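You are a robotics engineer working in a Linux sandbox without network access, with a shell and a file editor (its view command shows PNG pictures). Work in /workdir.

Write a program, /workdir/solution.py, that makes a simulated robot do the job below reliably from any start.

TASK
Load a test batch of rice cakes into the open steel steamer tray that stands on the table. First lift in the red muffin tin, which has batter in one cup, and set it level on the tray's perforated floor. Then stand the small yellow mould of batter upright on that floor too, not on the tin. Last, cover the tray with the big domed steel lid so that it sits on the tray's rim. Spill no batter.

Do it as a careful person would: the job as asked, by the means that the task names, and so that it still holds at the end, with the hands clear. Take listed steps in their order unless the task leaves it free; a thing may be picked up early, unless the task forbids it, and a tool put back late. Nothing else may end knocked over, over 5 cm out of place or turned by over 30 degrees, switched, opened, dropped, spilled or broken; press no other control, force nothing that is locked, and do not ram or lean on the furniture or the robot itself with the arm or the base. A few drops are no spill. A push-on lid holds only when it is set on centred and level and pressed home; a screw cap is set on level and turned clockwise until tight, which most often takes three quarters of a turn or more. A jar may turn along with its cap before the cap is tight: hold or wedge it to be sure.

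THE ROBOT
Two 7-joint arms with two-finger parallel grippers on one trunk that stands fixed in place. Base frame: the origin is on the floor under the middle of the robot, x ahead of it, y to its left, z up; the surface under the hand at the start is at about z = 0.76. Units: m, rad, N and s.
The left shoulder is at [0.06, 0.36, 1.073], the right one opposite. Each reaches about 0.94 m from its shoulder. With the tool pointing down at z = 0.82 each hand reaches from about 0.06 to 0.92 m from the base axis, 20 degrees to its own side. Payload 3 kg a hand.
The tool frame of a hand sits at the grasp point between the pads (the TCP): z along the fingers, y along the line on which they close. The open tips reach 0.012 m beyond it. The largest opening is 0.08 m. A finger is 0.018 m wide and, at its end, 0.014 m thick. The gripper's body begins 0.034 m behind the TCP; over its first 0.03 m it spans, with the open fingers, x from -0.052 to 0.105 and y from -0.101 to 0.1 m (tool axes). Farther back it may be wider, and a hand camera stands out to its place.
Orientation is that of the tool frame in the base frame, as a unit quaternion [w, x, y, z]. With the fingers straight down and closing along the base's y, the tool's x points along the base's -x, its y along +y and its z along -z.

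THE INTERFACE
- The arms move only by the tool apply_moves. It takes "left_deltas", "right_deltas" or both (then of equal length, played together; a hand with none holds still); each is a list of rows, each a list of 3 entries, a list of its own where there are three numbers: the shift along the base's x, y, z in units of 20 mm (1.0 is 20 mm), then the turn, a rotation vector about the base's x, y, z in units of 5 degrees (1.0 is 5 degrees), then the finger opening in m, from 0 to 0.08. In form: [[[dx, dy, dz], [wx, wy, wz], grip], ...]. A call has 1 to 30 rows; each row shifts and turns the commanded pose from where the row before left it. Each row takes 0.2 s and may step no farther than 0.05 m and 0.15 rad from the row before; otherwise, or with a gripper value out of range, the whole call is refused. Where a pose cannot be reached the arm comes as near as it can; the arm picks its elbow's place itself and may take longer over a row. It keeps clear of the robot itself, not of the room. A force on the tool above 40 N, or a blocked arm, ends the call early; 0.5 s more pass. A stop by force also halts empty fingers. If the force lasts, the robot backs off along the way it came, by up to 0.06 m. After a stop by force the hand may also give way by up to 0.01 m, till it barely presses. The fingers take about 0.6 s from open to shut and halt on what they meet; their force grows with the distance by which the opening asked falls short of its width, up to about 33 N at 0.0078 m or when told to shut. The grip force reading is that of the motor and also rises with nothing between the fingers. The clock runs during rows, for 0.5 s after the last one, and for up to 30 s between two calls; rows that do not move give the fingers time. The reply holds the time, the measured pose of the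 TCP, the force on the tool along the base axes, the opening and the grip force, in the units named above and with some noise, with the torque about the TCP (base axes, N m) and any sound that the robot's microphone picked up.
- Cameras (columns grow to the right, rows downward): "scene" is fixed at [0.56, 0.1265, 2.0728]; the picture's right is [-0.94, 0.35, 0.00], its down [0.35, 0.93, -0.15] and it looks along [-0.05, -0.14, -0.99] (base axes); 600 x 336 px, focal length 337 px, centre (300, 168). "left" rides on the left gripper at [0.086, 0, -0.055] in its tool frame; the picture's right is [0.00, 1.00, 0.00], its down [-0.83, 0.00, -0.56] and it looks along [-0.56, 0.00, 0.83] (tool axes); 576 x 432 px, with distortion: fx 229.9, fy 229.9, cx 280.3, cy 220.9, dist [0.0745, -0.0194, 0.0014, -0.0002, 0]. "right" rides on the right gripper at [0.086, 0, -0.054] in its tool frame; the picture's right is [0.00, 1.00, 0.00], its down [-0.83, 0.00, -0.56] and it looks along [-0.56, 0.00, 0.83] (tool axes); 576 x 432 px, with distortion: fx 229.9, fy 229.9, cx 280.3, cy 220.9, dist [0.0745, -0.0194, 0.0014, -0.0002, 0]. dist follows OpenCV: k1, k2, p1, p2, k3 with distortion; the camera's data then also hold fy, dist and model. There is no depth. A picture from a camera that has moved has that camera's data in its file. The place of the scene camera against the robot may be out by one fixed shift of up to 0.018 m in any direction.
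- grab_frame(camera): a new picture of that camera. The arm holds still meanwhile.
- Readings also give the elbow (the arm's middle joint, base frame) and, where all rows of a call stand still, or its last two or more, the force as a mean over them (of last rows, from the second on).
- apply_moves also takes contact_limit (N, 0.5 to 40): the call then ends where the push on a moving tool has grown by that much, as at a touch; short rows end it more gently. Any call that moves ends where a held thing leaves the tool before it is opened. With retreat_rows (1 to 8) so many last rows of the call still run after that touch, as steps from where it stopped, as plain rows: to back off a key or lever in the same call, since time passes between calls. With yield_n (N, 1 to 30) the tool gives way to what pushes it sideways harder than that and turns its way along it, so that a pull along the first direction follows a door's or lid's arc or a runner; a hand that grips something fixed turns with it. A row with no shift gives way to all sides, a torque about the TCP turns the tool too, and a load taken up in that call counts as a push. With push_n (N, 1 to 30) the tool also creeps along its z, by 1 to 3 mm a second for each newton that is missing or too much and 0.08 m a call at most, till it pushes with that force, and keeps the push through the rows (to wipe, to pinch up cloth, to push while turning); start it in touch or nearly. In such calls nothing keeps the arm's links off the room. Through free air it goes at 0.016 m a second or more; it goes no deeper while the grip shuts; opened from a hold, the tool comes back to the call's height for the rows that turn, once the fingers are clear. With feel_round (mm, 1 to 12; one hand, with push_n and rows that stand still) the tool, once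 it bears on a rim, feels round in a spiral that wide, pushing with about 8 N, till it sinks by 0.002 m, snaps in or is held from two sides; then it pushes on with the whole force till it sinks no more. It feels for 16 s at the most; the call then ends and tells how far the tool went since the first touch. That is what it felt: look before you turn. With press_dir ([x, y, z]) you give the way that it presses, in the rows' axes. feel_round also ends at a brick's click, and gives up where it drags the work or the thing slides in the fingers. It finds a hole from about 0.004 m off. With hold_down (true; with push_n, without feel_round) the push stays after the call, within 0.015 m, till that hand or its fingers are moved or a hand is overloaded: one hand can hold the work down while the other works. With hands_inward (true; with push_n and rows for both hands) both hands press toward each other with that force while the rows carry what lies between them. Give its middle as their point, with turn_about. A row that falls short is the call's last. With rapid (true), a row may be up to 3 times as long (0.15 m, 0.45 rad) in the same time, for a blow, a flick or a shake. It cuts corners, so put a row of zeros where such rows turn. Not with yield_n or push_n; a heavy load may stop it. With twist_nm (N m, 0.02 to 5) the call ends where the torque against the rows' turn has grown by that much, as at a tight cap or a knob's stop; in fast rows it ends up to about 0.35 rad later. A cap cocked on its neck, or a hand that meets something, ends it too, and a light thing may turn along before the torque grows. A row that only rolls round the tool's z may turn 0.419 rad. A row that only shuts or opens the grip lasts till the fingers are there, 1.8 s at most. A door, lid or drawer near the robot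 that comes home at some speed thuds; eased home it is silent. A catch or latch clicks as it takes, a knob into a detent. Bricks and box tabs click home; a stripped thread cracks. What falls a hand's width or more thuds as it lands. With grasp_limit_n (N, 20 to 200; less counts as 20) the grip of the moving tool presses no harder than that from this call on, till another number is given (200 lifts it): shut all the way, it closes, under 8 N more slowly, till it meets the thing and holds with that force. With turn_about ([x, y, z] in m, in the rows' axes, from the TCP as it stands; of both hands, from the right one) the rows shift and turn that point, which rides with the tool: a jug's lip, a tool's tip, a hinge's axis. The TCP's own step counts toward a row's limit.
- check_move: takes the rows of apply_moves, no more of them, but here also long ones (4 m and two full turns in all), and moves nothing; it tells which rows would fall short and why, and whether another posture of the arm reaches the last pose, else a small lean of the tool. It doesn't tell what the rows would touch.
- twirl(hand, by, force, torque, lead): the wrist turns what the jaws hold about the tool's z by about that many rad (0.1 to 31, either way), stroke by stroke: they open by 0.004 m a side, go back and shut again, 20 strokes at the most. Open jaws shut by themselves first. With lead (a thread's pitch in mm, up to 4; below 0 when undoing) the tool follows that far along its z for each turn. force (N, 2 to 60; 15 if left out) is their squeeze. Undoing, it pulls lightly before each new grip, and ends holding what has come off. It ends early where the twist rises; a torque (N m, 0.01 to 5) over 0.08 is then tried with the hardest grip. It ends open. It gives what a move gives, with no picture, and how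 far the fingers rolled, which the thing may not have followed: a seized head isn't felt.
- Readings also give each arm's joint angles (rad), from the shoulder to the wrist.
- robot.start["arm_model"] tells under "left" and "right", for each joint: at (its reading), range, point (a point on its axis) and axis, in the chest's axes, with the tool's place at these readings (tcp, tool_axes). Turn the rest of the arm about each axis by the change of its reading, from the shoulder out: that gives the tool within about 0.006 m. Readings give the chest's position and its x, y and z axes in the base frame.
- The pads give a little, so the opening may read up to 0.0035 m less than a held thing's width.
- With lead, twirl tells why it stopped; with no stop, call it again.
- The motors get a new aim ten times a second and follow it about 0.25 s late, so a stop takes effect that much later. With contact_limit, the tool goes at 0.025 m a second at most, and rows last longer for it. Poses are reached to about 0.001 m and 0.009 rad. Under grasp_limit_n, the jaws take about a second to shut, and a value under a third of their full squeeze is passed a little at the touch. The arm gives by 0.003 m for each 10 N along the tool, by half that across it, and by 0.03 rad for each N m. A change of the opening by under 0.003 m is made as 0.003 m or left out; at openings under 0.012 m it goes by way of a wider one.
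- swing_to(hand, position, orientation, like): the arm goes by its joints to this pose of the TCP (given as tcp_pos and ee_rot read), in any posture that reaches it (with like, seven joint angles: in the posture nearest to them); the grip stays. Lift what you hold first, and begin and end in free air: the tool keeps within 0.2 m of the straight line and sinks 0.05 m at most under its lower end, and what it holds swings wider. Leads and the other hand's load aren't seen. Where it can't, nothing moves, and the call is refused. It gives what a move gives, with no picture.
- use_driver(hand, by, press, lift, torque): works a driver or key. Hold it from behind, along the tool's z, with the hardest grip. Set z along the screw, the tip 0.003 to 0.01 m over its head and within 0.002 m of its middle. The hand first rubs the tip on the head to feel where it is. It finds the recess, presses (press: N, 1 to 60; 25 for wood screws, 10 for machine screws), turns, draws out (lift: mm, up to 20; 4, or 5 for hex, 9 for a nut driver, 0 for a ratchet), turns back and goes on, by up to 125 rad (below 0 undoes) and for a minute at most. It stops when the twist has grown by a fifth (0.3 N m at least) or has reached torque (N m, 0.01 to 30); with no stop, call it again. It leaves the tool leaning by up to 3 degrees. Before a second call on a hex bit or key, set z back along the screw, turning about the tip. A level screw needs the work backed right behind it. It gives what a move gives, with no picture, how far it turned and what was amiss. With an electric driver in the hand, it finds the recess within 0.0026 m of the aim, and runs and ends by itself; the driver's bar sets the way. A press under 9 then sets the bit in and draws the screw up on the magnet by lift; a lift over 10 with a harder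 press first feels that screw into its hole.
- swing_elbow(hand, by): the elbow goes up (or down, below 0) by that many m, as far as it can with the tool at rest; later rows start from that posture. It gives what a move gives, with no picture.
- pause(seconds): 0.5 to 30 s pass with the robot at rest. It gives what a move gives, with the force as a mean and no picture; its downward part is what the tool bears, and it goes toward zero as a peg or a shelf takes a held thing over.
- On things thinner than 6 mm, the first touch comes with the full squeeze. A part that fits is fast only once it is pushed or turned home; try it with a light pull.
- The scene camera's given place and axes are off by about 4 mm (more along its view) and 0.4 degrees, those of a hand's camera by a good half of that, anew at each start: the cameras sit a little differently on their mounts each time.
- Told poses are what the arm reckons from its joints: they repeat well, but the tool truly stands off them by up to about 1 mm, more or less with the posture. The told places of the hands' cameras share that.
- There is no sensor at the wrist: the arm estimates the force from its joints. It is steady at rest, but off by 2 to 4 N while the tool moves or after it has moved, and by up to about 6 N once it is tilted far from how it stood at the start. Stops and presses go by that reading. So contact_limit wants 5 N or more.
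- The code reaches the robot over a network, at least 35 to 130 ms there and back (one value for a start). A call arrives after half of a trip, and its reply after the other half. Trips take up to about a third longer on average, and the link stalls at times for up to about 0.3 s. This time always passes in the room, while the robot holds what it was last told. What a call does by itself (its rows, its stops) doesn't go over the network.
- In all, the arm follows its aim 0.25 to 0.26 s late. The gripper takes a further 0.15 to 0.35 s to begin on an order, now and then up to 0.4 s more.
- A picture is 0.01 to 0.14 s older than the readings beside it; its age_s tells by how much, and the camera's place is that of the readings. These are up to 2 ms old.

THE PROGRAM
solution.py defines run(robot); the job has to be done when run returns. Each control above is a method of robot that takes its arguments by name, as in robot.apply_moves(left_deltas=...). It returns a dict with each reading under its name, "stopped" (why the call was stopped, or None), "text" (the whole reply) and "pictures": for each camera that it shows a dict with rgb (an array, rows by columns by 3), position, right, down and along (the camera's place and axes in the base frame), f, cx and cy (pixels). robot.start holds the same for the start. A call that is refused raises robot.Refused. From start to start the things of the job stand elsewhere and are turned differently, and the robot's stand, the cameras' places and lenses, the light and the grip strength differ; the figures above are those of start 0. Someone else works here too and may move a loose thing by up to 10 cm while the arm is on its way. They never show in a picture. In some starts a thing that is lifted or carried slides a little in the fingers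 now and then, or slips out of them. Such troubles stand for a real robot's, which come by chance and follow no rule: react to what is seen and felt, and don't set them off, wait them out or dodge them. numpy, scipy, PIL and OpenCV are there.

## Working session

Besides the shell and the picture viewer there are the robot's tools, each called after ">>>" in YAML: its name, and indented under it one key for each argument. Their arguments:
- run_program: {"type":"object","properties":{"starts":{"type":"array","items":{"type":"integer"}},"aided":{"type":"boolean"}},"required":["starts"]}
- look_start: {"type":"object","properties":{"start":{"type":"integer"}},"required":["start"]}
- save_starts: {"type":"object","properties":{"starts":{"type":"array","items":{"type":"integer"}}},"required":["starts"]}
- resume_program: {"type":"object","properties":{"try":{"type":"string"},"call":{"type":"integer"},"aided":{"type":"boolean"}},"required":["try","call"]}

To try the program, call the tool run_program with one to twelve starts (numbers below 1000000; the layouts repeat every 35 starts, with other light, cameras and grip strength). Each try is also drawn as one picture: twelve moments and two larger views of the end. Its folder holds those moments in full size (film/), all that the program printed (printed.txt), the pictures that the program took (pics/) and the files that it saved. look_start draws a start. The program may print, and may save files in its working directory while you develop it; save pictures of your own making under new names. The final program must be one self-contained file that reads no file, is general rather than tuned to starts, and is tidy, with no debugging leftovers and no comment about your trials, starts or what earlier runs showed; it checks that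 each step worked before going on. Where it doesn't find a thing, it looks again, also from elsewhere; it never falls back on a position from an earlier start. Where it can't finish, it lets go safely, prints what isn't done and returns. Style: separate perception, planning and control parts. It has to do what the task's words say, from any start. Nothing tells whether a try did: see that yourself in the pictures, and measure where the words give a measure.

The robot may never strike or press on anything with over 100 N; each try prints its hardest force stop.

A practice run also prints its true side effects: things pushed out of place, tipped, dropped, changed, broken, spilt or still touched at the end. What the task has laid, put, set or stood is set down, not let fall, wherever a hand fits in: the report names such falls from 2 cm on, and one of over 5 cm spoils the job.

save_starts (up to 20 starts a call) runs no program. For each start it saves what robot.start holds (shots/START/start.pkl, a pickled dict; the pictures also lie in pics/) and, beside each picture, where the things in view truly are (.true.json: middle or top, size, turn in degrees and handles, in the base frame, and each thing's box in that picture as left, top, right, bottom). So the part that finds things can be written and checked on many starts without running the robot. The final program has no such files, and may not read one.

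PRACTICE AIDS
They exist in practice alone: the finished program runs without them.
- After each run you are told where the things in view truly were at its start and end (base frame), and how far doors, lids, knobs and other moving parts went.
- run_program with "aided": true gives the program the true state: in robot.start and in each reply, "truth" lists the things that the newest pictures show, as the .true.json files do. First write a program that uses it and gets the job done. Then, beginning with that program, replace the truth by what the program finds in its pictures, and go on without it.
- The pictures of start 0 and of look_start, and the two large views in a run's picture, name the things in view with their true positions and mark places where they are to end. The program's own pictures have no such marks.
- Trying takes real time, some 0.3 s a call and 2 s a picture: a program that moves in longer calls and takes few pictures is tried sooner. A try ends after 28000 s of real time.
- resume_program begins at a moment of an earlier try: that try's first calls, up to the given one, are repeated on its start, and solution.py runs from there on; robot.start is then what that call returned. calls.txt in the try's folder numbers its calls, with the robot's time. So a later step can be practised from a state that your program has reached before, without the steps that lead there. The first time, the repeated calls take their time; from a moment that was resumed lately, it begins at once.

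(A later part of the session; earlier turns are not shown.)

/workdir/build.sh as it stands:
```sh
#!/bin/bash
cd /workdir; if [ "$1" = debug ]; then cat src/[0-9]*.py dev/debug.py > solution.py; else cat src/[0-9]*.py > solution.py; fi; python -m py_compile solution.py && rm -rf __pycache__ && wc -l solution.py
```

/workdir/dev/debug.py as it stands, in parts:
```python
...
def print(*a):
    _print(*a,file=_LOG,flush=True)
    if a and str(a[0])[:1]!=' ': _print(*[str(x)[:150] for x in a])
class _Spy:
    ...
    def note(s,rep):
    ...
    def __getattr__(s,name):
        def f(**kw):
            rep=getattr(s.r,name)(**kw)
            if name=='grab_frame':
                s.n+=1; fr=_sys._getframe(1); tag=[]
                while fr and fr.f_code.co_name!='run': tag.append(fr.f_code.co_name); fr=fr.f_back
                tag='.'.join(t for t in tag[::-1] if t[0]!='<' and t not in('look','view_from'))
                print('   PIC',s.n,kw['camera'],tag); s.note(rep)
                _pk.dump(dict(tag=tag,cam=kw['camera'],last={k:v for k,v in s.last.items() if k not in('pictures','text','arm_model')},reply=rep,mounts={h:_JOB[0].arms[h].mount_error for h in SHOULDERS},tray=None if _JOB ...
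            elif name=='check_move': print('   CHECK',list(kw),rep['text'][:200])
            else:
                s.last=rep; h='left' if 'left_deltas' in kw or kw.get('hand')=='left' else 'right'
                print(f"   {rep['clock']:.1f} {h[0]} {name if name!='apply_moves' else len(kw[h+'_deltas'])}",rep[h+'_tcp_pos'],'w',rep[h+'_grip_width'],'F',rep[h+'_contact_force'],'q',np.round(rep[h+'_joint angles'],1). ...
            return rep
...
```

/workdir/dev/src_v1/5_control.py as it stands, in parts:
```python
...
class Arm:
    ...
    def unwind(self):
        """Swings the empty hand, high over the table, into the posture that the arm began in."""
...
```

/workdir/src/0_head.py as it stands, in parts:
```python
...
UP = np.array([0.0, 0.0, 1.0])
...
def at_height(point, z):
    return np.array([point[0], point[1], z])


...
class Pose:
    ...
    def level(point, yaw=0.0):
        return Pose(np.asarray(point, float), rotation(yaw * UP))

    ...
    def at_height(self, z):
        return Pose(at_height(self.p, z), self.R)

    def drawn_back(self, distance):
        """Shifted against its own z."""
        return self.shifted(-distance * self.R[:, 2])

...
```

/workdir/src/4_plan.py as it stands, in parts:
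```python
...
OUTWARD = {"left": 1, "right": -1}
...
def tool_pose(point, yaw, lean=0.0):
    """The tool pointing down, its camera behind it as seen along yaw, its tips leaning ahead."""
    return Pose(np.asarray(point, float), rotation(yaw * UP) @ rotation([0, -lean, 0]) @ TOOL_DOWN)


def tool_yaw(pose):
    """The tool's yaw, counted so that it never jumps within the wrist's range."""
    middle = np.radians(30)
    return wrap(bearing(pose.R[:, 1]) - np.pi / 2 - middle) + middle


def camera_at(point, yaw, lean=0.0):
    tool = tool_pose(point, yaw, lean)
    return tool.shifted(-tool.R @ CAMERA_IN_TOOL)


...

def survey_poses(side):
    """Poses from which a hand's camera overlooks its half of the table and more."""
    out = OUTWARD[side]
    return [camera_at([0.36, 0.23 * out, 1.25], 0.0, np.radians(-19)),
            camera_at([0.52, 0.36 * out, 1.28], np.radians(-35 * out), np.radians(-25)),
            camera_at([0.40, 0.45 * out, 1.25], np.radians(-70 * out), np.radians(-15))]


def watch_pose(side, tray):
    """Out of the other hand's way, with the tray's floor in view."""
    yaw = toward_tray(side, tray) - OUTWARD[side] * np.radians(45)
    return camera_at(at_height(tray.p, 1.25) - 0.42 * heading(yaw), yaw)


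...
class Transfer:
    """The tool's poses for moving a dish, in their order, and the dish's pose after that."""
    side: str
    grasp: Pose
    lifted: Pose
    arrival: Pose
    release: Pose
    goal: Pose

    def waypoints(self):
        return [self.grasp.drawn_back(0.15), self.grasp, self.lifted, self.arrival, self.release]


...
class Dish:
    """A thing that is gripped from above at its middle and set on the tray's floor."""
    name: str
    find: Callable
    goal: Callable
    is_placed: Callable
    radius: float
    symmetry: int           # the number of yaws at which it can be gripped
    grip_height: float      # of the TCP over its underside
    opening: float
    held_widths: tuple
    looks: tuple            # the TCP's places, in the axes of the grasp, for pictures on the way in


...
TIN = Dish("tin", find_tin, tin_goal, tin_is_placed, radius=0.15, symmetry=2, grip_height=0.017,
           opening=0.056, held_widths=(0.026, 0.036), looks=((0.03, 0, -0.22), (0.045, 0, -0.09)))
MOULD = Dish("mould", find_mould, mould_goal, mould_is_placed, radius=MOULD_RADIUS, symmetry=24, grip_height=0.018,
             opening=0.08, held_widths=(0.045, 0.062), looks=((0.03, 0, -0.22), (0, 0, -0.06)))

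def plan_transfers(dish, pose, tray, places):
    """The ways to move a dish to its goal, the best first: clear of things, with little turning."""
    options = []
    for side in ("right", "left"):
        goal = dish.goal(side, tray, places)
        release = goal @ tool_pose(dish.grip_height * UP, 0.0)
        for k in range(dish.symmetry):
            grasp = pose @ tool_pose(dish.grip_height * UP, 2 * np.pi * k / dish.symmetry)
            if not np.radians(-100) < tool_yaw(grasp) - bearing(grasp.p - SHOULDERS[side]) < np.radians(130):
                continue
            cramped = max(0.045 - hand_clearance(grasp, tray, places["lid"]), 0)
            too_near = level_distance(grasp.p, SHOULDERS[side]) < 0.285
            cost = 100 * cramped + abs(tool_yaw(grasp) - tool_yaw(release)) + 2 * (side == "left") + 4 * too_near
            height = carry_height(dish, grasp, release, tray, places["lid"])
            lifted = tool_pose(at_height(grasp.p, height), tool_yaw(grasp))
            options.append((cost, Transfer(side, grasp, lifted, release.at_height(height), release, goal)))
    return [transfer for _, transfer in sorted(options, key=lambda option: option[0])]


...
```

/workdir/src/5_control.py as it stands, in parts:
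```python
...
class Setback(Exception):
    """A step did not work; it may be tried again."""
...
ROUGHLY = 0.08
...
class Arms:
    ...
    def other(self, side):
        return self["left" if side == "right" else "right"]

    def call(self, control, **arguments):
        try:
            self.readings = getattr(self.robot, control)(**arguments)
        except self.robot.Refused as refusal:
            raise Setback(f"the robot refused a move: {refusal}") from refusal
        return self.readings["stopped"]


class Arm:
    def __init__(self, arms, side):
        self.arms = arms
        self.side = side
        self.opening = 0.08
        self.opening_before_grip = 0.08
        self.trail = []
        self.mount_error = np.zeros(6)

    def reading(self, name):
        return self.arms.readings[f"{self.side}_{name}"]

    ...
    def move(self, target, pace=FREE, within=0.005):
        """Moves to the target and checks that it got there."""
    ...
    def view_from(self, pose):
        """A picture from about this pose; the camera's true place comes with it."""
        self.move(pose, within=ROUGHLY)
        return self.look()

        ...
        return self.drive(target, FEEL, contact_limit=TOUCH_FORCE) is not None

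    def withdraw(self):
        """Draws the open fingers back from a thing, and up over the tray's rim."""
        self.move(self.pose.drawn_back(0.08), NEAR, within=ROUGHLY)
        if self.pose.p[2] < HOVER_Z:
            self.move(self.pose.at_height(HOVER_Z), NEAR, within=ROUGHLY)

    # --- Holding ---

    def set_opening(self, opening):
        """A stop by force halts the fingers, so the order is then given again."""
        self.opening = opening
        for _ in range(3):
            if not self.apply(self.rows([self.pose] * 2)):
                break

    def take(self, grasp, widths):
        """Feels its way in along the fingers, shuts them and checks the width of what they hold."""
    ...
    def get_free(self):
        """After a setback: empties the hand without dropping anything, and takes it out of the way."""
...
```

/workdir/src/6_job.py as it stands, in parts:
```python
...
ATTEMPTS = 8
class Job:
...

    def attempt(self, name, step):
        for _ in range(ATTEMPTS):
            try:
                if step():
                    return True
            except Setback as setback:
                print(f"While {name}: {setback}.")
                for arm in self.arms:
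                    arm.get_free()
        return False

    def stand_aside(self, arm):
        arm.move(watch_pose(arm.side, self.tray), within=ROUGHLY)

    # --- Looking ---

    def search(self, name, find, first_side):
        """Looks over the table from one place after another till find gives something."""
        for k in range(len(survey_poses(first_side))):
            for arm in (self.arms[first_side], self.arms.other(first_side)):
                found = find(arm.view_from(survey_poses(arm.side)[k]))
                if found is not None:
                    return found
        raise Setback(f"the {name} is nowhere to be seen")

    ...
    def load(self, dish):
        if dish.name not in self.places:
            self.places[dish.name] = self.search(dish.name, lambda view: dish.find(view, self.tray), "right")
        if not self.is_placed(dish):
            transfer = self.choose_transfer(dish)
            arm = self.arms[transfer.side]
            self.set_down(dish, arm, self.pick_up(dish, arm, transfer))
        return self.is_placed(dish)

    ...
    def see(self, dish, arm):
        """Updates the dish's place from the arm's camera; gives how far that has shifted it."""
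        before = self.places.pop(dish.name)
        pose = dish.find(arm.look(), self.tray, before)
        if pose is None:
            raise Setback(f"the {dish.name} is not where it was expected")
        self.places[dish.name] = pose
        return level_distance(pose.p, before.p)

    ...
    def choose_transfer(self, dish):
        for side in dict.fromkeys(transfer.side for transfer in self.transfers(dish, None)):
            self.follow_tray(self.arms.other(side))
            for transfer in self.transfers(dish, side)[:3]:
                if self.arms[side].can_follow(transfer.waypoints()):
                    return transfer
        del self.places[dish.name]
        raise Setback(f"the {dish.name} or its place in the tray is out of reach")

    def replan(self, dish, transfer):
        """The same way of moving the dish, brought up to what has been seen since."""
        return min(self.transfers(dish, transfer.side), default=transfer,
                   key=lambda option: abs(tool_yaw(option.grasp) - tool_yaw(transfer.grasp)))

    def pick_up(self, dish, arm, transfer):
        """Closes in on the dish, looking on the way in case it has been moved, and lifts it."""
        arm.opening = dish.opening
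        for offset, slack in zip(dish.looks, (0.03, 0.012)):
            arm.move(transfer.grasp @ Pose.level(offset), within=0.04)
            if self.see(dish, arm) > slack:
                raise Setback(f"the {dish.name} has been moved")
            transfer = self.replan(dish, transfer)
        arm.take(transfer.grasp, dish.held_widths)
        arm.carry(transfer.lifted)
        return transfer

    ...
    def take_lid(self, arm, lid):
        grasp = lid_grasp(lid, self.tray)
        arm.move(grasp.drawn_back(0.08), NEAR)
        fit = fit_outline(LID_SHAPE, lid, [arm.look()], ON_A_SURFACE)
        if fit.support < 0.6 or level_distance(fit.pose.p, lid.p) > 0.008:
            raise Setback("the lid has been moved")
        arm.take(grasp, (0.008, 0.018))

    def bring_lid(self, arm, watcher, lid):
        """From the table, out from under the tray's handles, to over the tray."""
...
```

```bash
cd /workdir && grep -v "OTHER" runs/017_start14/log.txt | cut -c1-190 | sed -n 24,110p
```

```text
      RIM left [0.7281, -0.0397, 0.76] yaw 0.0 tilt 0.00 up [0.0, 0.0] ERR [-0.9, 4.3, 0.0]
   PIC 7 right attempt.survey
      RIM right [0.7255, -0.0478, 0.76] yaw 0.0 tilt 0.00 up [0.0, 0.0] ERR [-3.5, -3.8, 0.0]
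   103.7 l 12 [0.4234, 0.2303, 1.17] w 0.0799 F [0.1, 0.2, -0.9] q [0.1, -0.3, 0.2, 2.1, 0.1, 1.7, 0.2] 
   PIC 8 left attempt.survey.search
      SPOTLID [0.466, 0.344, 0.978] yaw 90.0 tilt 0.00 up [0.0, 0.0] ERR [-4.0, -6.0, 0.0] skirtERR [-4.0, -6.0]
   108.6 r 11 [0.4238, -0.2303, 1.171] w 0.0799 F [0.2, 0.0, 1.7] q [-0.9, -0.7, 0.9, 2.1, 0.5, 1.8, -0.2] 
   PIC 9 right attempt.load.search
      FIT n tin 1 sup 0.43 [0.4689, -0.1912, 0.7601] yaw 146.4 tilt 0.00 up [0.0, 0.0] ERR [-16.1, -17.2, 28.1]
      FIT n tin 1 sup 1.00 [0.4955, -0.1692, 0.8375] yaw 73.2 tilt 41.47 up [-34.43, -15.96] ERR [10.5, 4.8, 105.5]
   115.2 l 12 [0.6491, 0.2809, 1.1955] w 0.0799 F [-2.3, -0.2, 0.8] q [0.1, 0.1, 0.1, 1.6, -0.0, 1.4, -1.2] 
   PIC 10 left attempt.load.choose_transfer.follow_tray
      RIM left [0.73, -0.0438, 0.76] yaw 0.0 tilt 0.00 up [0.0, 0.0] ERR [1.0, 0.2, -0.0]
   CHECK ['right_deltas'] every row is in reach
   118.7 r 14 [0.3622, -0.253, 1.0348] w 0.056 F [-2.8, 1.4, 0.6] q [-0.5, -1.7, 1.1, 3.0, 1.4, 1.3, -1.4] 
   119.5 r 4 [0.3624, -0.2525, 1.0346] w 0.056 F [-1.5, 0.5, 0.0] q [-0.6, -1.7, 1.1, 3.0, 1.4, 1.3, -1.4] 
While setting the tin on the tray's floor: the right arm fell short.
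   121.1 l 5 [0.6489, 0.2798, 1.2751] w 0.0799 F [-1.2, 0.4, -1.3] q [0.1, 0.1, 0.1, 1.4, -0.0, 1.6, -1.2] 
   122.5 r 4 [0.3231, -0.2587, 1.1035] w 0.056 F [0.0, 0.1, -0.8] q [-0.4, -1.7, 0.7, 3.0, 0.9, 1.3, -1.2] 
   123.5 l 2 [0.6495, 0.2806, 1.1969] w 0.0799 F [-1.0, 0.7, 1.4] q [0.1, 0.1, 0.1, 1.6, -0.0, 1.4, -1.2] 
   PIC 11 left attempt.load.choose_transfer.follow_tray
      RIM left [0.73, -0.0437, 0.76] yaw 0.0 tilt 0.00 up [0.0, 0.0] ERR [1.0, 0.3, -0.0]
   CHECK ['right_deltas'] right hand would fall short: row 1, 2, 3, 4 (row 1: joint 2, 4 at its end (1 is at the shoulder); short by 0.028 m and 0.052 rad; another posture of the arm reaches
   126.2 r 9 [0.6178, -0.3571, 1.1982] w 0.056 F [-0.8, 2.2, 1.6] q [-1.2, -0.0, 1.2, 1.8, 0.0, 1.4, -1.2] 
   PIC 12 right attempt.load.choose_transfer.follow_tray
      RIM right [0.7292, -0.0452, 0.76] yaw 0.0 tilt 0.00 up [0.0, 0.0] ERR [0.2, -1.2, -0.0]
   CHECK ['left_deltas'] left hand would fall short: row 3 (row 3: the arm would meet the other arm; short by 0.02 m and 0.087 rad; another posture of the arm reaches the last pose)
   CHECK ['left_deltas'] every row is in reach
   130.3 l 15 [0.3621, -0.2114, 1.0307] w 0.056 F [0.6, 0.6, 0.7] q [0.8, 0.5, 0.6, 1.7, -1.0, 1.4, -0.3] 
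   PIC 13 left attempt.load.pick_up.see
      FIT n tin 1 sup 1.00 [0.4966, -0.1693, 0.8396] yaw 73.3 tilt 41.41 up [-34.07, -16.6] ERR [11.6, 4.7, 107.6]
   132.1 l 4 [0.4438, -0.1637, 0.9429] w 0.056 F [1.2, -0.5, 0.0] q [0.7, 0.5, 0.5, 1.8, -1.1, 1.2, -0.3] 
   PIC 14 left attempt.load.pick_up.see
      FIT n tin 1 sup 1.00 [0.4967, -0.1695, 0.8409] yaw 73.8 tilt 41.77 up [-34.05, -17.24] ERR [11.7, 4.5, 108.9]
   133.9 l 4 [0.4657, -0.1856, 0.8797] w 0.056 F [0.8, 1.1, 0.2] q [0.8, 0.7, 0.4, 1.6, -1.1, 1.2, -0.3] 
   136.2 l 9 [0.4864, -0.1739, 0.853] w 0.056 F [0.2, -0.3, 1.3] q [0.7, 0.8, 0.4, 1.6, -1.2, 1.1, -0.2] 
   138.7 l 1 [0.4865, -0.1738, 0.8529] w 0.0314 F [-0.2, 0.3, 1.4] q [0.7, 0.8, 0.4, 1.6, -1.2, 1.1, -0.3] 
   143.1 l 15 [0.4863, -0.1758, 0.9355] w 0.0276 F [-1.3, 1.3, -3.3] q [0.3, 0.7, 0.7, 1.6, -0.5, 1.0, -0.9] 
   145.6 l 30 [0.543, -0.1529, 0.9351] w 0.0 F [-1.0, 0.5, 0.2] q [0.3, 0.7, 0.6, 1.5, -0.5, 1.1, -0.4] stopped in row 11 (left hand): the held thing left the tool; the commanded pose is now
While setting the tin on the tray's floor: it slipped out of the fingers.
   146.5 l 1 [0.5431, -0.153, 0.9352] w 0.0 F [-1.7, 0.3, 0.5] q [0.3, 0.7, 0.6, 1.5, -0.5, 1.1, -0.4] 
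   147.9 l 1 [0.5431, -0.153, 0.9352] w 0.0559 F [-1.7, 0.3, 0.4] q [0.3, 0.7, 0.6, 1.5, -0.5, 1.1, -0.4] 
   149.5 l 5 [0.5427, -0.1527, 1.0153] w 0.0559 F [-0.7, 0.1, -2.0] q [0.3, 0.6, 0.7, 1.4, -0.4, 1.2, -0.5] 
   150.9 r 4 [0.6181, -0.3587, 1.2762] w 0.056 F [-1.7, 1.2, 0.4] q [-1.2, 0.1, 1.2, 1.5, -0.1, 1.6, -1.2] 
   154.1 l 13 [0.6496, 0.2802, 1.1962] w 0.0559 F [-0.7, 0.7, 0.0] q [-0.3, 0.1, 0.5, 1.6, -0.1, 1.4, -1.2] 
   PIC 15 left attempt.load.choose_transfer.follow_tray
      TRUTH n tin ([0.527, -0.136, 0.896], 19, None) -17.0
      TRUTH  tray ([0.731, -0.042, 0.763], None, None) -70.0
      RIM left [0.7323, -0.0419, 0.76] yaw 0.0 tilt 0.00 up [0.0, 0.0] ERR [1.3, 0.1, -0.0]
   CHECK ['right_deltas'] every row is in reach
   156.9 r 10 [0.3876, -0.2783, 1.0412] w 0.056 F [-1.6, 2.1, 1.2] q [-0.6, -1.4, 0.9, 3.0, 1.4, 1.1, -1.8] 
   158.0 r 2 [0.3872, -0.2777, 1.0406] w 0.056 F [0.6, 2.1, 0.3] q [-0.8, -1.6, 1.0, 3.0, 1.6, 1.4, -1.9] 
While setting the tin on the tray's floor: the right arm fell short.
   159.5 l 5 [0.6497, 0.2808, 1.2753] w 0.0559 F [-0.4, 0.9, -1.6] q [-0.3, 0.2, 0.5, 1.3, -0.1, 1.6, -1.1] 
   161.1 r 5 [0.3463, -0.2996, 1.1052] w 0.056 F [0.3, 2.4, 0.9] q [-0.7, -1.6, 0.6, 3.0, 1.2, 1.4, -1.8] 
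   162.1 l 2 [0.6489, 0.2799, 1.1966] w 0.0559 F [0.1, -0.4, 1.6] q [-0.3, 0.1, 0.5, 1.6, -0.1, 1.4, -1.2] 
   PIC 16 left attempt.load.choose_transfer.follow_tray
      RIM left [0.7325, -0.042, 0.76] yaw 0.0 tilt 0.00 up [0.0, 0.0] ERR [1.5, -0.0, -0.0]
   CHECK ['right_deltas'] right hand would fall short: row 1, 2, 3, 4, 5 (row 1: joint 2, 4 at its end (1 is at the shoulder); short by 0.036 m and 0.017 rad; another posture of the arm reac
   165.6 r 8 [0.6166, -0.3576, 1.1954] w 0.056 F [-1.7, 0.6, 0.4] q [-1.7, -0.6, 1.3, 1.7, 0.6, 1.6, -1.7] 
   PIC 17 right attempt.load.choose_transfer.follow_tray
      RIM right [0.7309, -0.0412, 0.76] yaw 0.0 tilt 0.00 up [0.0, 0.0] ERR [-0.1, 0.8, -0.0]
   CHECK ['left_deltas'] left hand would fall short: row 3 (row 3: the arm would meet the other arm; short by 0.011 m and 0.052 rad; another posture of the arm reaches the last pose)
   CHECK ['left_deltas'] every row is in reach
   170.9 l 15 [0.4247, -0.1092, 1.0687] w 0.0559 F [1.4, 0.1, 0.9] q [-0.0, 0.6, 1.3, 1.8, -1.1, 1.6, -0.3] 
   171.8 l 4 [0.4244, -0.1091, 1.0689] w 0.0559 F [1.8, -0.5, 1.1] q [-0.0, 0.6, 1.3, 1.8, -1.1, 1.6, -0.3] 
While setting the tin on the tray's floor: the left arm fell short.
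   172.6 l 4 [0.4244, -0.1091, 1.0689] w 0.0559 F [1.7, -0.5, 1.1] q [-0.0, 0.6, 1.3, 1.8, -1.1, 1.6, -0.3] 
   174.1 r 5 [0.6151, -0.3575, 1.2755] w 0.056 F [0.3, 1.3, -0.2] q [-1.8, -0.6, 1.4, 1.5, 0.6, 1.7, -1.6] 
   177.2 l 12 [0.6492, 0.2811, 1.1962] w 0.0559 F [-1.5, 0.3, -0.4] q [-1.0, 0.8, 1.7, 1.6, -0.8, 1.7, -0.7] 
   PIC 18 left attempt.load.choose_transfer.follow_tray
      RIM left [0.7325, -0.0414, 0.76] yaw 0.0 tilt 0.00 up [0.0, 0.0] ERR [1.5, 0.6, -0.0]
   CHECK ['right_deltas'] every row is in reach
   180.2 r 10 [0.3873, -0.2773, 1.0401] w 0.056 F [0.3, 1.3, -0.2] q [-0.8, -1.6, 1.0, 3.0, 1.6, 1.4, -1.9] 
   181.7 r 2 [0.3888, -0.2784, 1.0401] w 0.056 F [-2.1, 1.9, 0.8] q [-0.8, -1.6, 1.0, 3.0, 1.6, 1.4, -1.9] 
While setting the tin on the tray's floor: the right arm fell short.
   183.3 l 5 [0.6483, 0.2824, 1.2762] w 0.0559 F [0.0, 0.1, -1.2] q [-0.9, 0.7, 1.7, 1.3, -0.7, 1.8, -0.8] 
   184.9 r 5 [0.3464, -0.3011, 1.104] w 0.056 F [-0.7, 0.7, -0.7] q [-0.7, -1.6, 0.6, 3.0, 1.2, 1.4, -1.8] 
   186.1 l 3 [0.6496, 0.2805, 1.1955] w 0.0559 F [-0.8, 1.0, 1.7] q [-1.0, 0.8, 1.7, 1.6, -0.8, 1.7, -0.7] 
   PIC 19 left attempt.load.choose_transfer.follow_tray
      RIM left [0.7323, -0.0422, 0.76] yaw 0.0 tilt 0.00 up [0.0, 0.0] ERR [1.3, -0.2, -0.0]
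   CHECK ['right_deltas'] right hand would fall short: row 1, 2, 3, 4, 5 (row 1: joint 2, 4 at its end (1 is at the shoulder); short by 0.036 m and 0.017 rad; another posture of the arm reac
   188.7 r 8 [0.6177, -0.3586, 1.1963] w 0.056 F [-0.7, 0.5, 1.1] q [-1.7, -0.6, 1.4, 1.7, 0.6, 1.6, -1.6] 
   PIC 20 right attempt.load.choose_transfer.follow_tray
      RIM right [0.7312, -0.0414, 0.76] yaw 0.0 tilt 0.00 up [0.0, 0.0] ERR [0.2, 0.6, -0.0]
   CHECK ['left_deltas'] left hand would fall short: row 3 (row 3: the arm would meet the other arm; short by 0.004 m and 0.017 rad; another posture of the arm reaches the last pose)
   CHECK ['left_deltas'] every row is in reach
```

View /workdir/runs/017_start14/film.png

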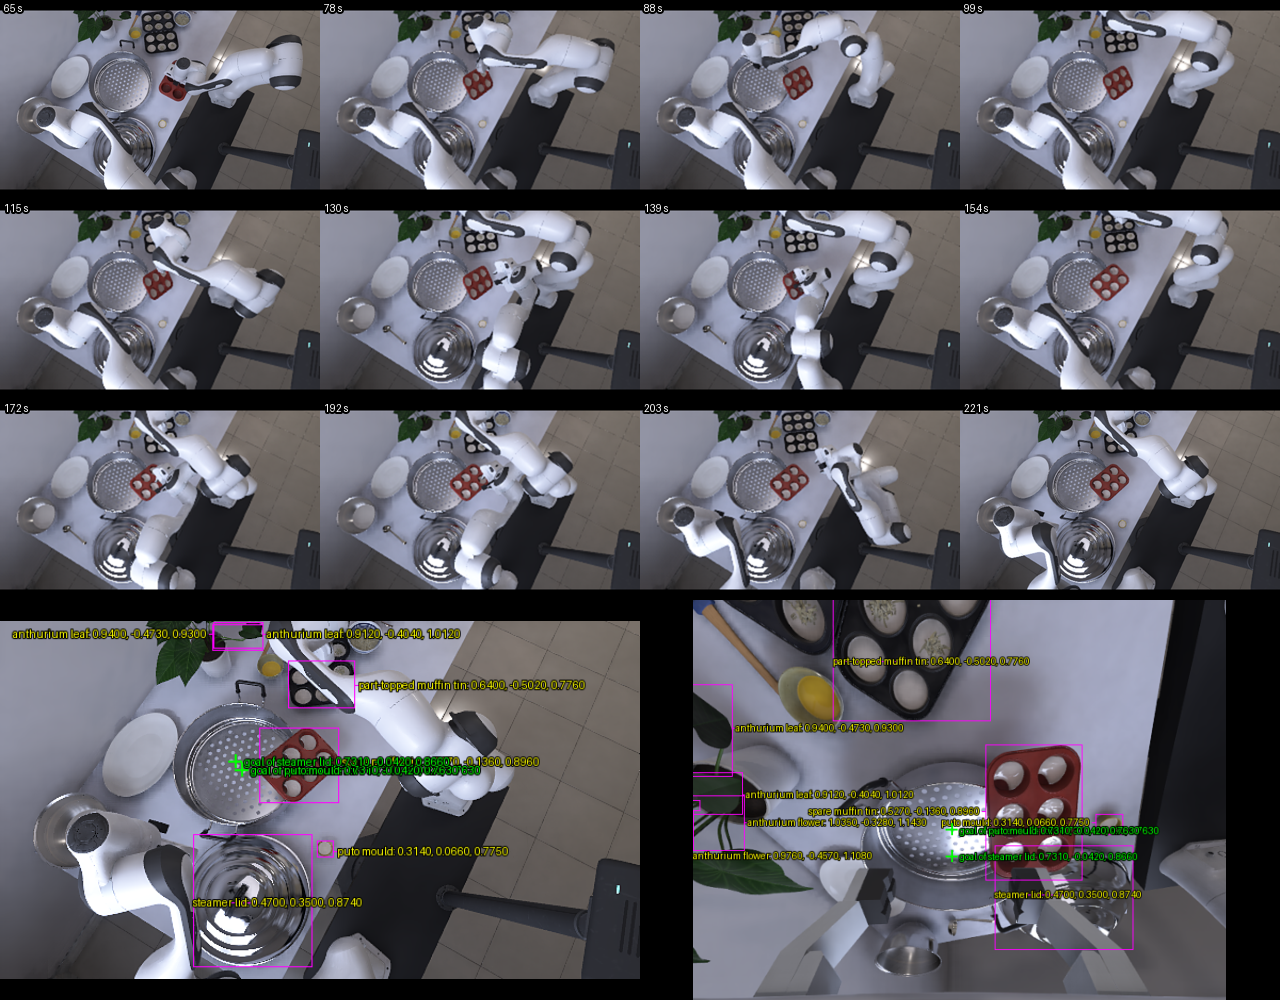

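```bash
cd /workdir && cat > dev/ed.py <<'EOF'
def sub(p,pairs):
    p='/workdir/'+p; s=open(p).read()
    for a,b in pairs:
        assert s.count(a)==1,(p,a,s.count(a))
        s=s.replace(a,b)
    open(p,'w').write(s)
def between(p,a,b,new):
    p='/workdir/'+p; s=open(p).read(); i=s.index(a); j=s.index(b,i) if b else len(s)
    open(p,'w').write(s[:i]+new+s[j:])
EOF
cd dev && python - <<'EOF'
from ed import *
sub('src/4_plan.py',[('''    side: str
    grasp: Pose''','''    side: str
    far_look: Pose
    near_look: Pose
    grasp: Pose'''),
("[self.grasp.drawn_back(0.15), self.grasp,","[self.far_look, self.near_look, self.grasp,"),
("    looks: tuple            # the TCP's places, in the axes of the grasp, for pictures on the way in\n","    near_look: tuple        # the TCP's place for the last picture, in the axes of the grasp\n"),
("looks=((0.03, 0, -0.22), (0.045, 0, -0.09))","near_look=(0.045, 0, -0.09)"),
("looks=((0.03, 0, -0.22), (0, 0, -0.06))","near_look=(0, 0, -0.06)"),
('''    options = []
    for side in ("right", "left"):
        goal = dish.goal(side, tray, places)
        release = goal @ tool_pose(dish.grip_height * UP, 0.0)
''','''    grip_point = (dish.grip_height + (0 if pose.is_level else 0.003)) * UP
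    options = []
    for side in ("right", "left"):
        goal = dish.goal(side, tray, places)
        release = goal @ tool_pose(grip_point, 0.0)
'''),
("grasp = pose @ tool_pose(dish.grip_height * UP, 2 *","grasp = pose @ tool_pose(grip_point, 2 *"),
('''            lifted = tool_pose(at_height(grasp.p, height), tool_yaw(grasp))
            options.append((cost, Transfer(side, grasp, lifted, release.at_height(height), release, goal)))
''','''            upright = tool_pose(grasp.p, tool_yaw(grasp))
            options.append((cost, Transfer(
                side, upright @ Pose.level((0.03, 0, -0.23)), grasp @ Pose.level(dish.near_look), grasp,
                upright.at_height(height), release.at_height(height), release, goal)))
'''),
('''def survey_poses(side):
    """Poses from which a hand's camera overlooks its half of the table and more."""
    out = OUTWARD[side]
    return [camera_at([0.36, 0.23 * out, 1.25], 0.0, np.radians(-19)),
            camera_at([0.52, 0.36 * out, 1.28], np.radians(-35 * out), np.radians(-25)),
            camera_at([0.40, 0.45 * out, 1.25], np.radians(-70 * out), np.radians(-15))]
''','''def survey_poses(side, tray):
    """Poses from which a hand's camera overlooks its half of the table, and the tray once that is known."""
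    out = OUTWARD[side]
    poses = [camera_at([0.36, 0.23 * out, 1.25], 0.0, np.radians(-19)),
             camera_at([0.52, 0.36 * out, 1.28], np.radians(-35 * out), np.radians(-25)),
             camera_at([0.40, 0.45 * out, 1.25], np.radians(-70 * out), np.radians(-15))]
    return poses if tray is None else poses + [watch_pose(side, tray)]
''')])
sub('src/5_control.py',[("        self.mount_error = np.zeros(6)\n","        self.mount_error = np.zeros(6)\n        self.first_joints = list(self.reading(\"joint angles\"))\n"),
('''    # --- Holding ---
''','''    def unwind(self, pose):
        """Takes the empty hand to a pose in free air, with the arm in the posture that it began in."""
        with suppress(Setback):
            self.move(pose, within=ROUGHLY)
        x, y, z, w = Rotation.from_matrix(pose.R).as_quat()
        self.arms.call("swing_to", hand=self.side, position=pose.p.tolist(), orientation=[w, x, y, z],
                       like=self.first_joints)

    # --- Holding ---
''')])
between('src/6_job.py','    def attempt(self','    # --- Looking','''    def attempt(self, name, step):
        for _ in range(ATTEMPTS):
            try:
                if step():
                    return True
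            except Setback as setback:
                print(f"While {name}: {setback}.")
                self.recover()
        return False

    def recover(self):
        for arm in self.arms:
            arm.get_free()
        if self.tray is not None:
            for arm in self.arms:
                with suppress(Setback):
                    arm.unwind(watch_pose(arm.side, self.tray))

    def stand_aside(self, arm):
        arm.move(watch_pose(arm.side, self.tray), within=ROUGHLY)

''')
sub('src/6_job.py',[('''        for k in range(len(survey_poses(first_side))):
            for arm in (self.arms[first_side], self.arms.other(first_side)):
                found = find(arm.view_from(survey_poses(arm.side)[k]))
''','''        arms = (self.arms[first_side], self.arms.other(first_side))
        for poses in zip(*(survey_poses(arm.side, self.tray) for arm in arms)):
            for arm, pose in zip(arms, poses):
                found = find(arm.view_from(pose))
'''),
('''        if dish.name not in self.places:
            self.places[dish.name] = self.search(dish.name, lambda view: dish.find(view, self.tray), "right")
''','''        self.places[dish.name] = self.search(dish.name, lambda view: dish.find(view, self.tray), "right")
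'''),
('''        before = self.places.pop(dish.name)
''','''        before = self.places[dish.name]
'''),
("        del self.places[dish.name]\n",""),
('''        for offset, slack in zip(dish.looks, (0.03, 0.012)):
            arm.move(transfer.grasp @ Pose.level(offset), within=0.04)
            if self.see(dish, arm) > slack:
                raise Setback(f"the {dish.name} has been moved")
            transfer = self.replan(dish, transfer)
        arm.take(transfer.grasp, dish.held_widths)
''','''        transfer = self.look_again(dish, arm, transfer, transfer.far_look, 0.03)
        transfer = self.look_again(dish, arm, transfer, transfer.near_look, 0.012)
        arm.take(transfer.grasp, dish.held_widths)
'''),
('''    def pick_up(self''','''    def look_again(self, dish, arm, transfer, pose, slack):
        arm.move(pose, within=0.03)
        if self.see(dish, arm) > slack:
            raise Setback(f"the {dish.name} has been moved")
        return self.replan(dish, transfer)

    def pick_up(self'''),
('''        arm.take(grasp, (0.008, 0.018))
''','''        arm.take(grasp, (0.008, 0.018))
        del self.places["lid"]
''')])
sub('dev/debug.py',[("if t[0]!='<' and t not in('look','view_from')","if t[0]!='<' and t not in('look','view_from','attempt')"),
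("""            else:
                s.last=rep;""","""            else:
                s.last=rep; s.note(rep);""")])
EOF
cd .. && ./build.sh debug && grep -n "" runs/017_start14/calls.txt | sed -n '84,100p'
```

```text
1459 solution.py
84:84 136.2 s apply_moves
85:85 138.7 s apply_moves
86:86 143.1 s apply_moves
87:87 145.6 s apply_moves
88:88 146.5 s apply_moves
89:89 147.9 s apply_moves
90:90 149.5 s apply_moves
91:91 150.9 s apply_moves
92:92 154.1 s apply_moves
93:93 154.1 s grab_frame
94:94 154.3 s check_move
95:95 156.9 s apply_moves
96:96 158.0 s apply_moves
97:97 159.5 s apply_moves
98:98 161.1 s apply_moves
99:99 162.1 s apply_moves
100:100 162.2 s grab_frame
```

>>> resume_program:
  try: "016_start14"
  call: 46
  aided: true

```text
start 14: the program ran to its end; ended at 244 s after 100 calls; force stops 1, the hardest at 40 N; side effects: none; picture: runs/018_start14/film.png
truly, at the start (base frame, m): spare muffin tin middle [0.36, -0.23, 0.776], turned 0.0 degrees; upper steamer tray top [0.72, -0.05, 0.763], turned -70.0 degrees; puto mould middle [0.314, 0.066, 0.775], turned -171.0 degrees; steamer lid middle [0.47, 0.35, 0.874], turned -90.0 degrees; rim of the upper steamer tray top [0.72, -0.05, 0.866], turned -78.0 degrees; upper steamer tray middle [0.72, -0.05, 0.85], turned -70.0 degrees
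truly, at the end (base frame, m): steamer lid middle [0.73, -0.049, 0.984], turned -31.0 degrees; anthurium leaf middle [0.912, -0.404, 1.012], turned to 0.1 degrees (shut -25.0, open 35.0); anthurium flower middle [0.976, -0.457, 1.108], turned to 0.0 degrees (shut -25.0, open 35.0); anthurium flower middle [1.035, -0.328, 1.143], turned to -0.0 degrees (shut -25.0, open 35.0); anthurium leaf middle [0.94, -0.473, 0.93], turned to 0.1 degrees (shut -25.0, open 35.0); part-topped muffin tin middle [0.64, -0.502, 0.776], turned 127.0 degrees
truly, parts that move: anthurium leaf turns from -25 (shut) to 35 (open) degrees: 0 at the start, 0 to 0 on the way, 0 at the end; anthurium leaf turns from -25 (shut) to 35 (open) degrees: 0 at the start, 0 to 0 on the way, 0 at the end; anthurium leaf turns from -25 (shut) to 35 (open) degrees: 0.1 at the start, 0.1 to 0.1 on the way, 0.1 at the end; anthurium leaf turns from -25 (shut) to 35 (open) degrees: 0 at the start, 0 to 0 on the way, 0 at the end; anthurium flower turns from -25 (shut) to 35 (open) degrees: -0 at the start, -0 to -0 on the way, -0 at the end; anthurium leaf turns from -25 (shut) to 35 (open) degrees: 0.1 at the start, 0.1 to 0.1 on the way, 0.1 at the end; anthurium leaf turns from -25 (shut) to 35 (open) degrees: 0.1 at the start, 0.1 to 0.1 on the way, 0.1 at the end; anthurium flower turns from -25 (shut) to 35 (open) degrees: 0 at the start, 0 to 0 on the way, 0 at the end
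Done: the tin and the mould stand in the tray, and the lid sits on its rim.
```

```bash
cd /workdir && cat > dev/rep.py <<'EOF'
"""Compact report of debug runs: troubles, widths while carrying, moved things, final errors."""
import sys,re,glob
for run in sorted(sum((glob.glob(f'/workdir/runs/{a}*') for a in sys.argv[1:]),[])):
    L=open(run+'/log.txt').read().split('\n'); out=[]; ws=[]; last={}; held=False; t=0; prevF=None; low=[]
    for l in L:
        m=re.match(r'\s+([\d.]+) ([lr]) (\S+) \[(.*?)\] w ([\d.]+) F \[(.*?)\] q \[(.*?)\] ?(.*)',l)
        if m:
            t=float(m[1]); w=float(m[5])
            if 0.006<w<0.034 and w>0.016 and (not ws or abs(ws[-1]-w)>0.0008): ws.append(w)
            if m[8] and 'as much as' not in m[8]: out.append(f'{t} {m[2]} STOP at [{m[4]}] w{w} {m[8][-55:]}')
        elif l.startswith(('While','Not done','Trace')): out.append(f'{t} '+l[:140])
        elif 'FIT' in l:
            s=float(re.search(r'sup ([\d.]+)',l)[1]); last['fit']=l
            if 0.5<s<0.88: low.append(f'{l.split()[2] if l.split()[1] in "rn" else l.split()[1]}:{s}')
        elif 'TRUTH' in l:
            k=l.strip()[6:11]; last.setdefault(k,[]).append((t,l.strip()[11:]))
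        elif 'CAL' in l: last['cal']=re.search(r'ERR (\[.*?\])',l)[1] if 'ERR' in l else ''
        elif 'RIM' in l and 'None' in l: low.append('rimNone')
        elif 'CHECK' in l and 'fall short' in l: low.append('short')
    def P(k,i): 
        try: return eval(last[k][i][1].rsplit(')',1)[0]+')')
        except Exception: return None
    tr=P(' tray',-1); s=f"{run.split('/')[-1]} t={t} tinw={ws} cal={last.get('cal')} {' '.join(low)}"
    if tr:
        import numpy as np; c=np.array(tr[0]); s+=f" trayMoved={np.round((c-P(' tray',0)[0])[:2]*1000).tolist()}"
        for k in('n tin','mould','r lid'):
            p=P(k,-1)
            if p: s+=f" | {k[-5:].strip()} {np.round((np.array(p[0])-c)[:2]*1000).astype(int).tolist()} z{p[0][2]} t{p[1]}"
    print(s)
    for o in out: print('     ',o)
EOF
python dev/rep.py 018
```

```text
018_start14 t=244.0 tinw=[0.0295, 0.0274] cal=[0.5, 0.3, -0.0]  trayMoved=[0.0, 0.0] | n tin [12, -31] z0.779 t0 | mould [-36, 102] z0.778 t0 | r lid [1, -5] z0.984 t0
```

View /workdir/runs/018_start14/film.png

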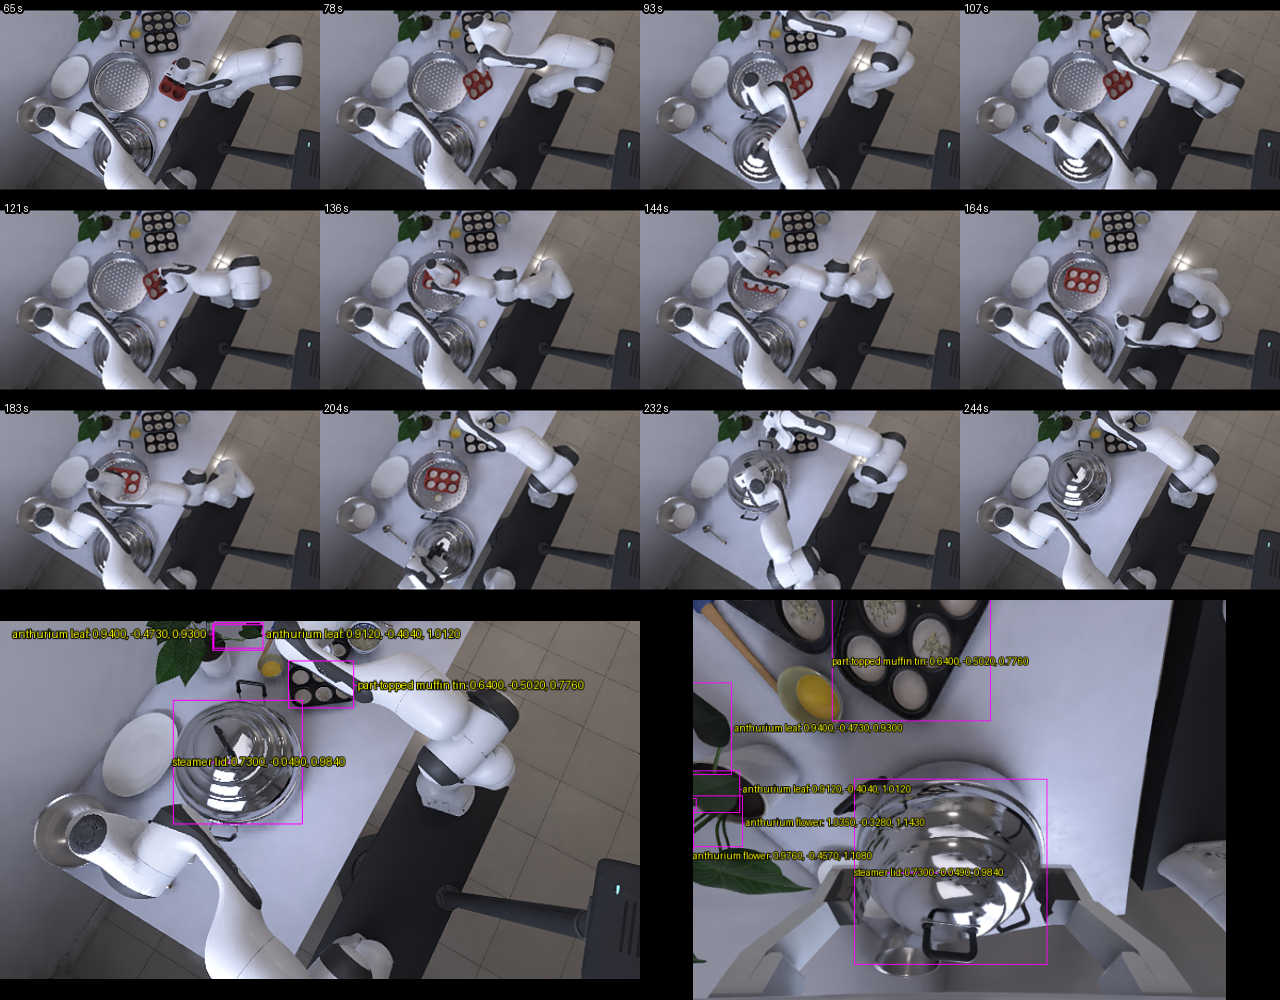

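```bash
cd /workdir && grep -v "OTHER" runs/018_start14/log.txt | cut -c1-200 | tail -48 | head -40
```

```text
   207.6 l 6 [0.4714, 0.3502, 1.018] w 0.0134 F [-1.5, 1.3, -8.1] q [-0.1, -0.2, -0.1, 2.5, 0.8, 1.2, -2.3] 
      TRUTH r lid ([0.452, 0.42, 0.929], 0, [[0.452, 0.42, 1.034]]) -90.0
   209.2 l 5 [0.4516, 0.4208, 1.0332] w 0.0134 F [0.9, -0.3, -7.5] q [-0.2, -0.2, -0.2, 2.5, 0.7, 1.3, -2.3] 
      TRUTH r lid ([0.452, 0.42, 1.078], 0, [[0.452, 0.42, 1.183]]) -90.0
   211.6 l 9 [0.4514, 0.4208, 1.1824] w 0.0134 F [-1.7, 1.7, -8.1] q [-0.2, -0.4, -0.2, 2.2, 0.6, 1.6, -2.1] 
   212.4 r 1 [0.617, -0.3586, 1.1962] w 0.0799 F [-0.7, 0.4, 1.6] q [-1.7, -0.5, 1.4, 1.7, 0.5, 1.5, -1.6] 
   PIC 25 right cover.bring_lid.follow_tray
      RIM right [0.731, -0.0444, 0.76] yaw 0.0 tilt 0.00 up [0.0, 0.0] ERR [2.0, -0.4, -0.0]
      TRUTH r lid ([0.712, -0.011, 1.07], 2, [[0.713, -0.015, 1.175]]) -35.0
   219.3 l 30 [0.7123, -0.0144, 1.1824] w 0.0134 F [2.3, 1.6, -6.6] q [0.3, 0.3, 0.3, 1.8, 0.0, 0.3, -0.1] 
      TRUTH r lid ([0.729, -0.04, 1.07], 2, [[0.73, -0.044, 1.175]]) -31.0
   220.3 l 2 [0.7298, -0.0436, 1.182] w 0.0134 F [0.2, 2.3, -6.2] q [0.4, 0.4, 0.2, 1.6, -0.2, 0.4, 0.1] 
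      TRUTH r lid ([0.729, -0.04, 1.07], 2, [[0.73, -0.044, 1.174]]) -31.0
   221.1 r 1 [0.6171, -0.3586, 1.1961] w 0.0799 F [-1.9, 0.1, 0.5] q [-1.7, -0.5, 1.4, 1.7, 0.5, 1.5, -1.6] 
   PIC 26 right cover.bring_lid.follow_tray
      RIM right [0.731, -0.0417, 0.76] yaw 0.0 tilt 0.00 up [0.0, 0.0] ERR [2.0, 2.3, -0.0]
      TRUTH r lid ([0.728, -0.04, 1.011], 2, [[0.73, -0.044, 1.116]]) -31.0
   222.8 l 4 [0.7294, -0.0438, 1.1233] w 0.0134 F [1.0, 1.3, -5.2] q [0.4, 0.4, 0.2, 1.7, -0.2, 0.3, 0.1] 
      TRUTH r lid ([0.729, -0.041, 1.012], 2, [[0.73, -0.043, 1.116]]) -31.0
   224.8 r 7 [0.6608, -0.2215, 1.1824] w 0.0799 F [-1.3, 2.0, 1.4] q [-1.6, -0.2, 1.5, 1.9, 1.0, 1.2, -1.6] 
   PIC 27 left cover.seat_lid
   PIC 28 right cover.seat_lid
      TRUTH r lid ([0.729, -0.04, 1.012], 2, [[0.73, -0.043, 1.116]]) -31.0
      FIT r lid 1 sup 0.99 [0.7299, -0.0432, 1.1158] yaw -30.8 tilt 0.80 up [0.79, -0.09] ERR [-0.1, -0.2, -0.2] skirtERR [-1.0, -6.2]
      FIT r lid 1 sup 0.93 [0.7299, -0.0432, 1.1158] yaw -30.8 tilt 1.19 up [0.14, -1.19] ERR [-0.1, -0.2, -0.2] skirtERR [1.5, -2.0]
      TRUTH r lid ([0.729, -0.046, 1.011], 2, [[0.731, -0.048, 1.116]]) -31.0
   226.6 l 2 [0.7302, -0.0483, 1.1235] w 0.0134 F [0.5, 2.7, -6.6] q [0.4, 0.4, 0.2, 1.7, -0.2, 0.3, 0.1] 
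   PIC 29 left cover.seat_lid
      TRUTH r lid ([0.729, -0.046, 1.011], 2, [[0.731, -0.049, 1.116]]) -31.0
   PIC 30 right cover.seat_lid
      FIT r lid 1 sup 0.99 [0.7301, -0.0483, 1.1156] yaw -30.8 tilt 0.88 up [0.87, -0.14] ERR [-0.9, 0.7, -0.4] skirtERR [-0.0, -5.0]
      FIT r lid 1 sup 0.93 [0.7301, -0.0483, 1.1156] yaw -30.8 tilt 1.27 up [0.21, -1.26] ERR [-0.9, 0.7, -0.4] skirtERR [2.5, -0.8]
      TRUTH r lid ([0.729, -0.046, 1.011], 2, [[0.731, -0.048, 1.116]]) -31.0
   227.9 l 1 [0.7303, -0.0482, 1.1233] w 0.0134 F [0.6, 2.6, -6.9] q [0.4, 0.4, 0.2, 1.7, -0.2, 0.3, 0.1] 
      TRUTH r lid ([0.73, -0.049, 0.984], 0, [[0.73, -0.049, 1.088]]) -31.0
   230.4 l 10 [0.7299, -0.0489, 1.0957] w 0.0134 F [1.1, 2.0, -1.8] q [0.4, 0.4, 0.1, 1.7, -0.2, 0.2, 0.2] stopped in row 10 (left hand): the force on the tool changed by as much as was asked; the 
   231.8 l 1 [0.73, -0.0491, 1.0954] w 0.0596 F [0.1, 1.0, 1.5] q [0.4, 0.5, 0.1, 1.7, -0.2, 0.2, 0.2] 
   233.2 l 4 [0.6815, -0.0195, 1.152] w 0.0596 F [0.6, 1.1, 0.6] q [0.4, 0.2, 0.2, 1.9, -0.1, 0.2, 0.1] 
   234.4 l 3 [0.7346, 0.0753, 1.1584] w 0.0596 F [0.6, 1.6, -0.7] q [0.1, 0.2, 0.3, 1.9, 0.1, 0.3, -0.3] 
   PIC 31 left cover.see_lid
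```

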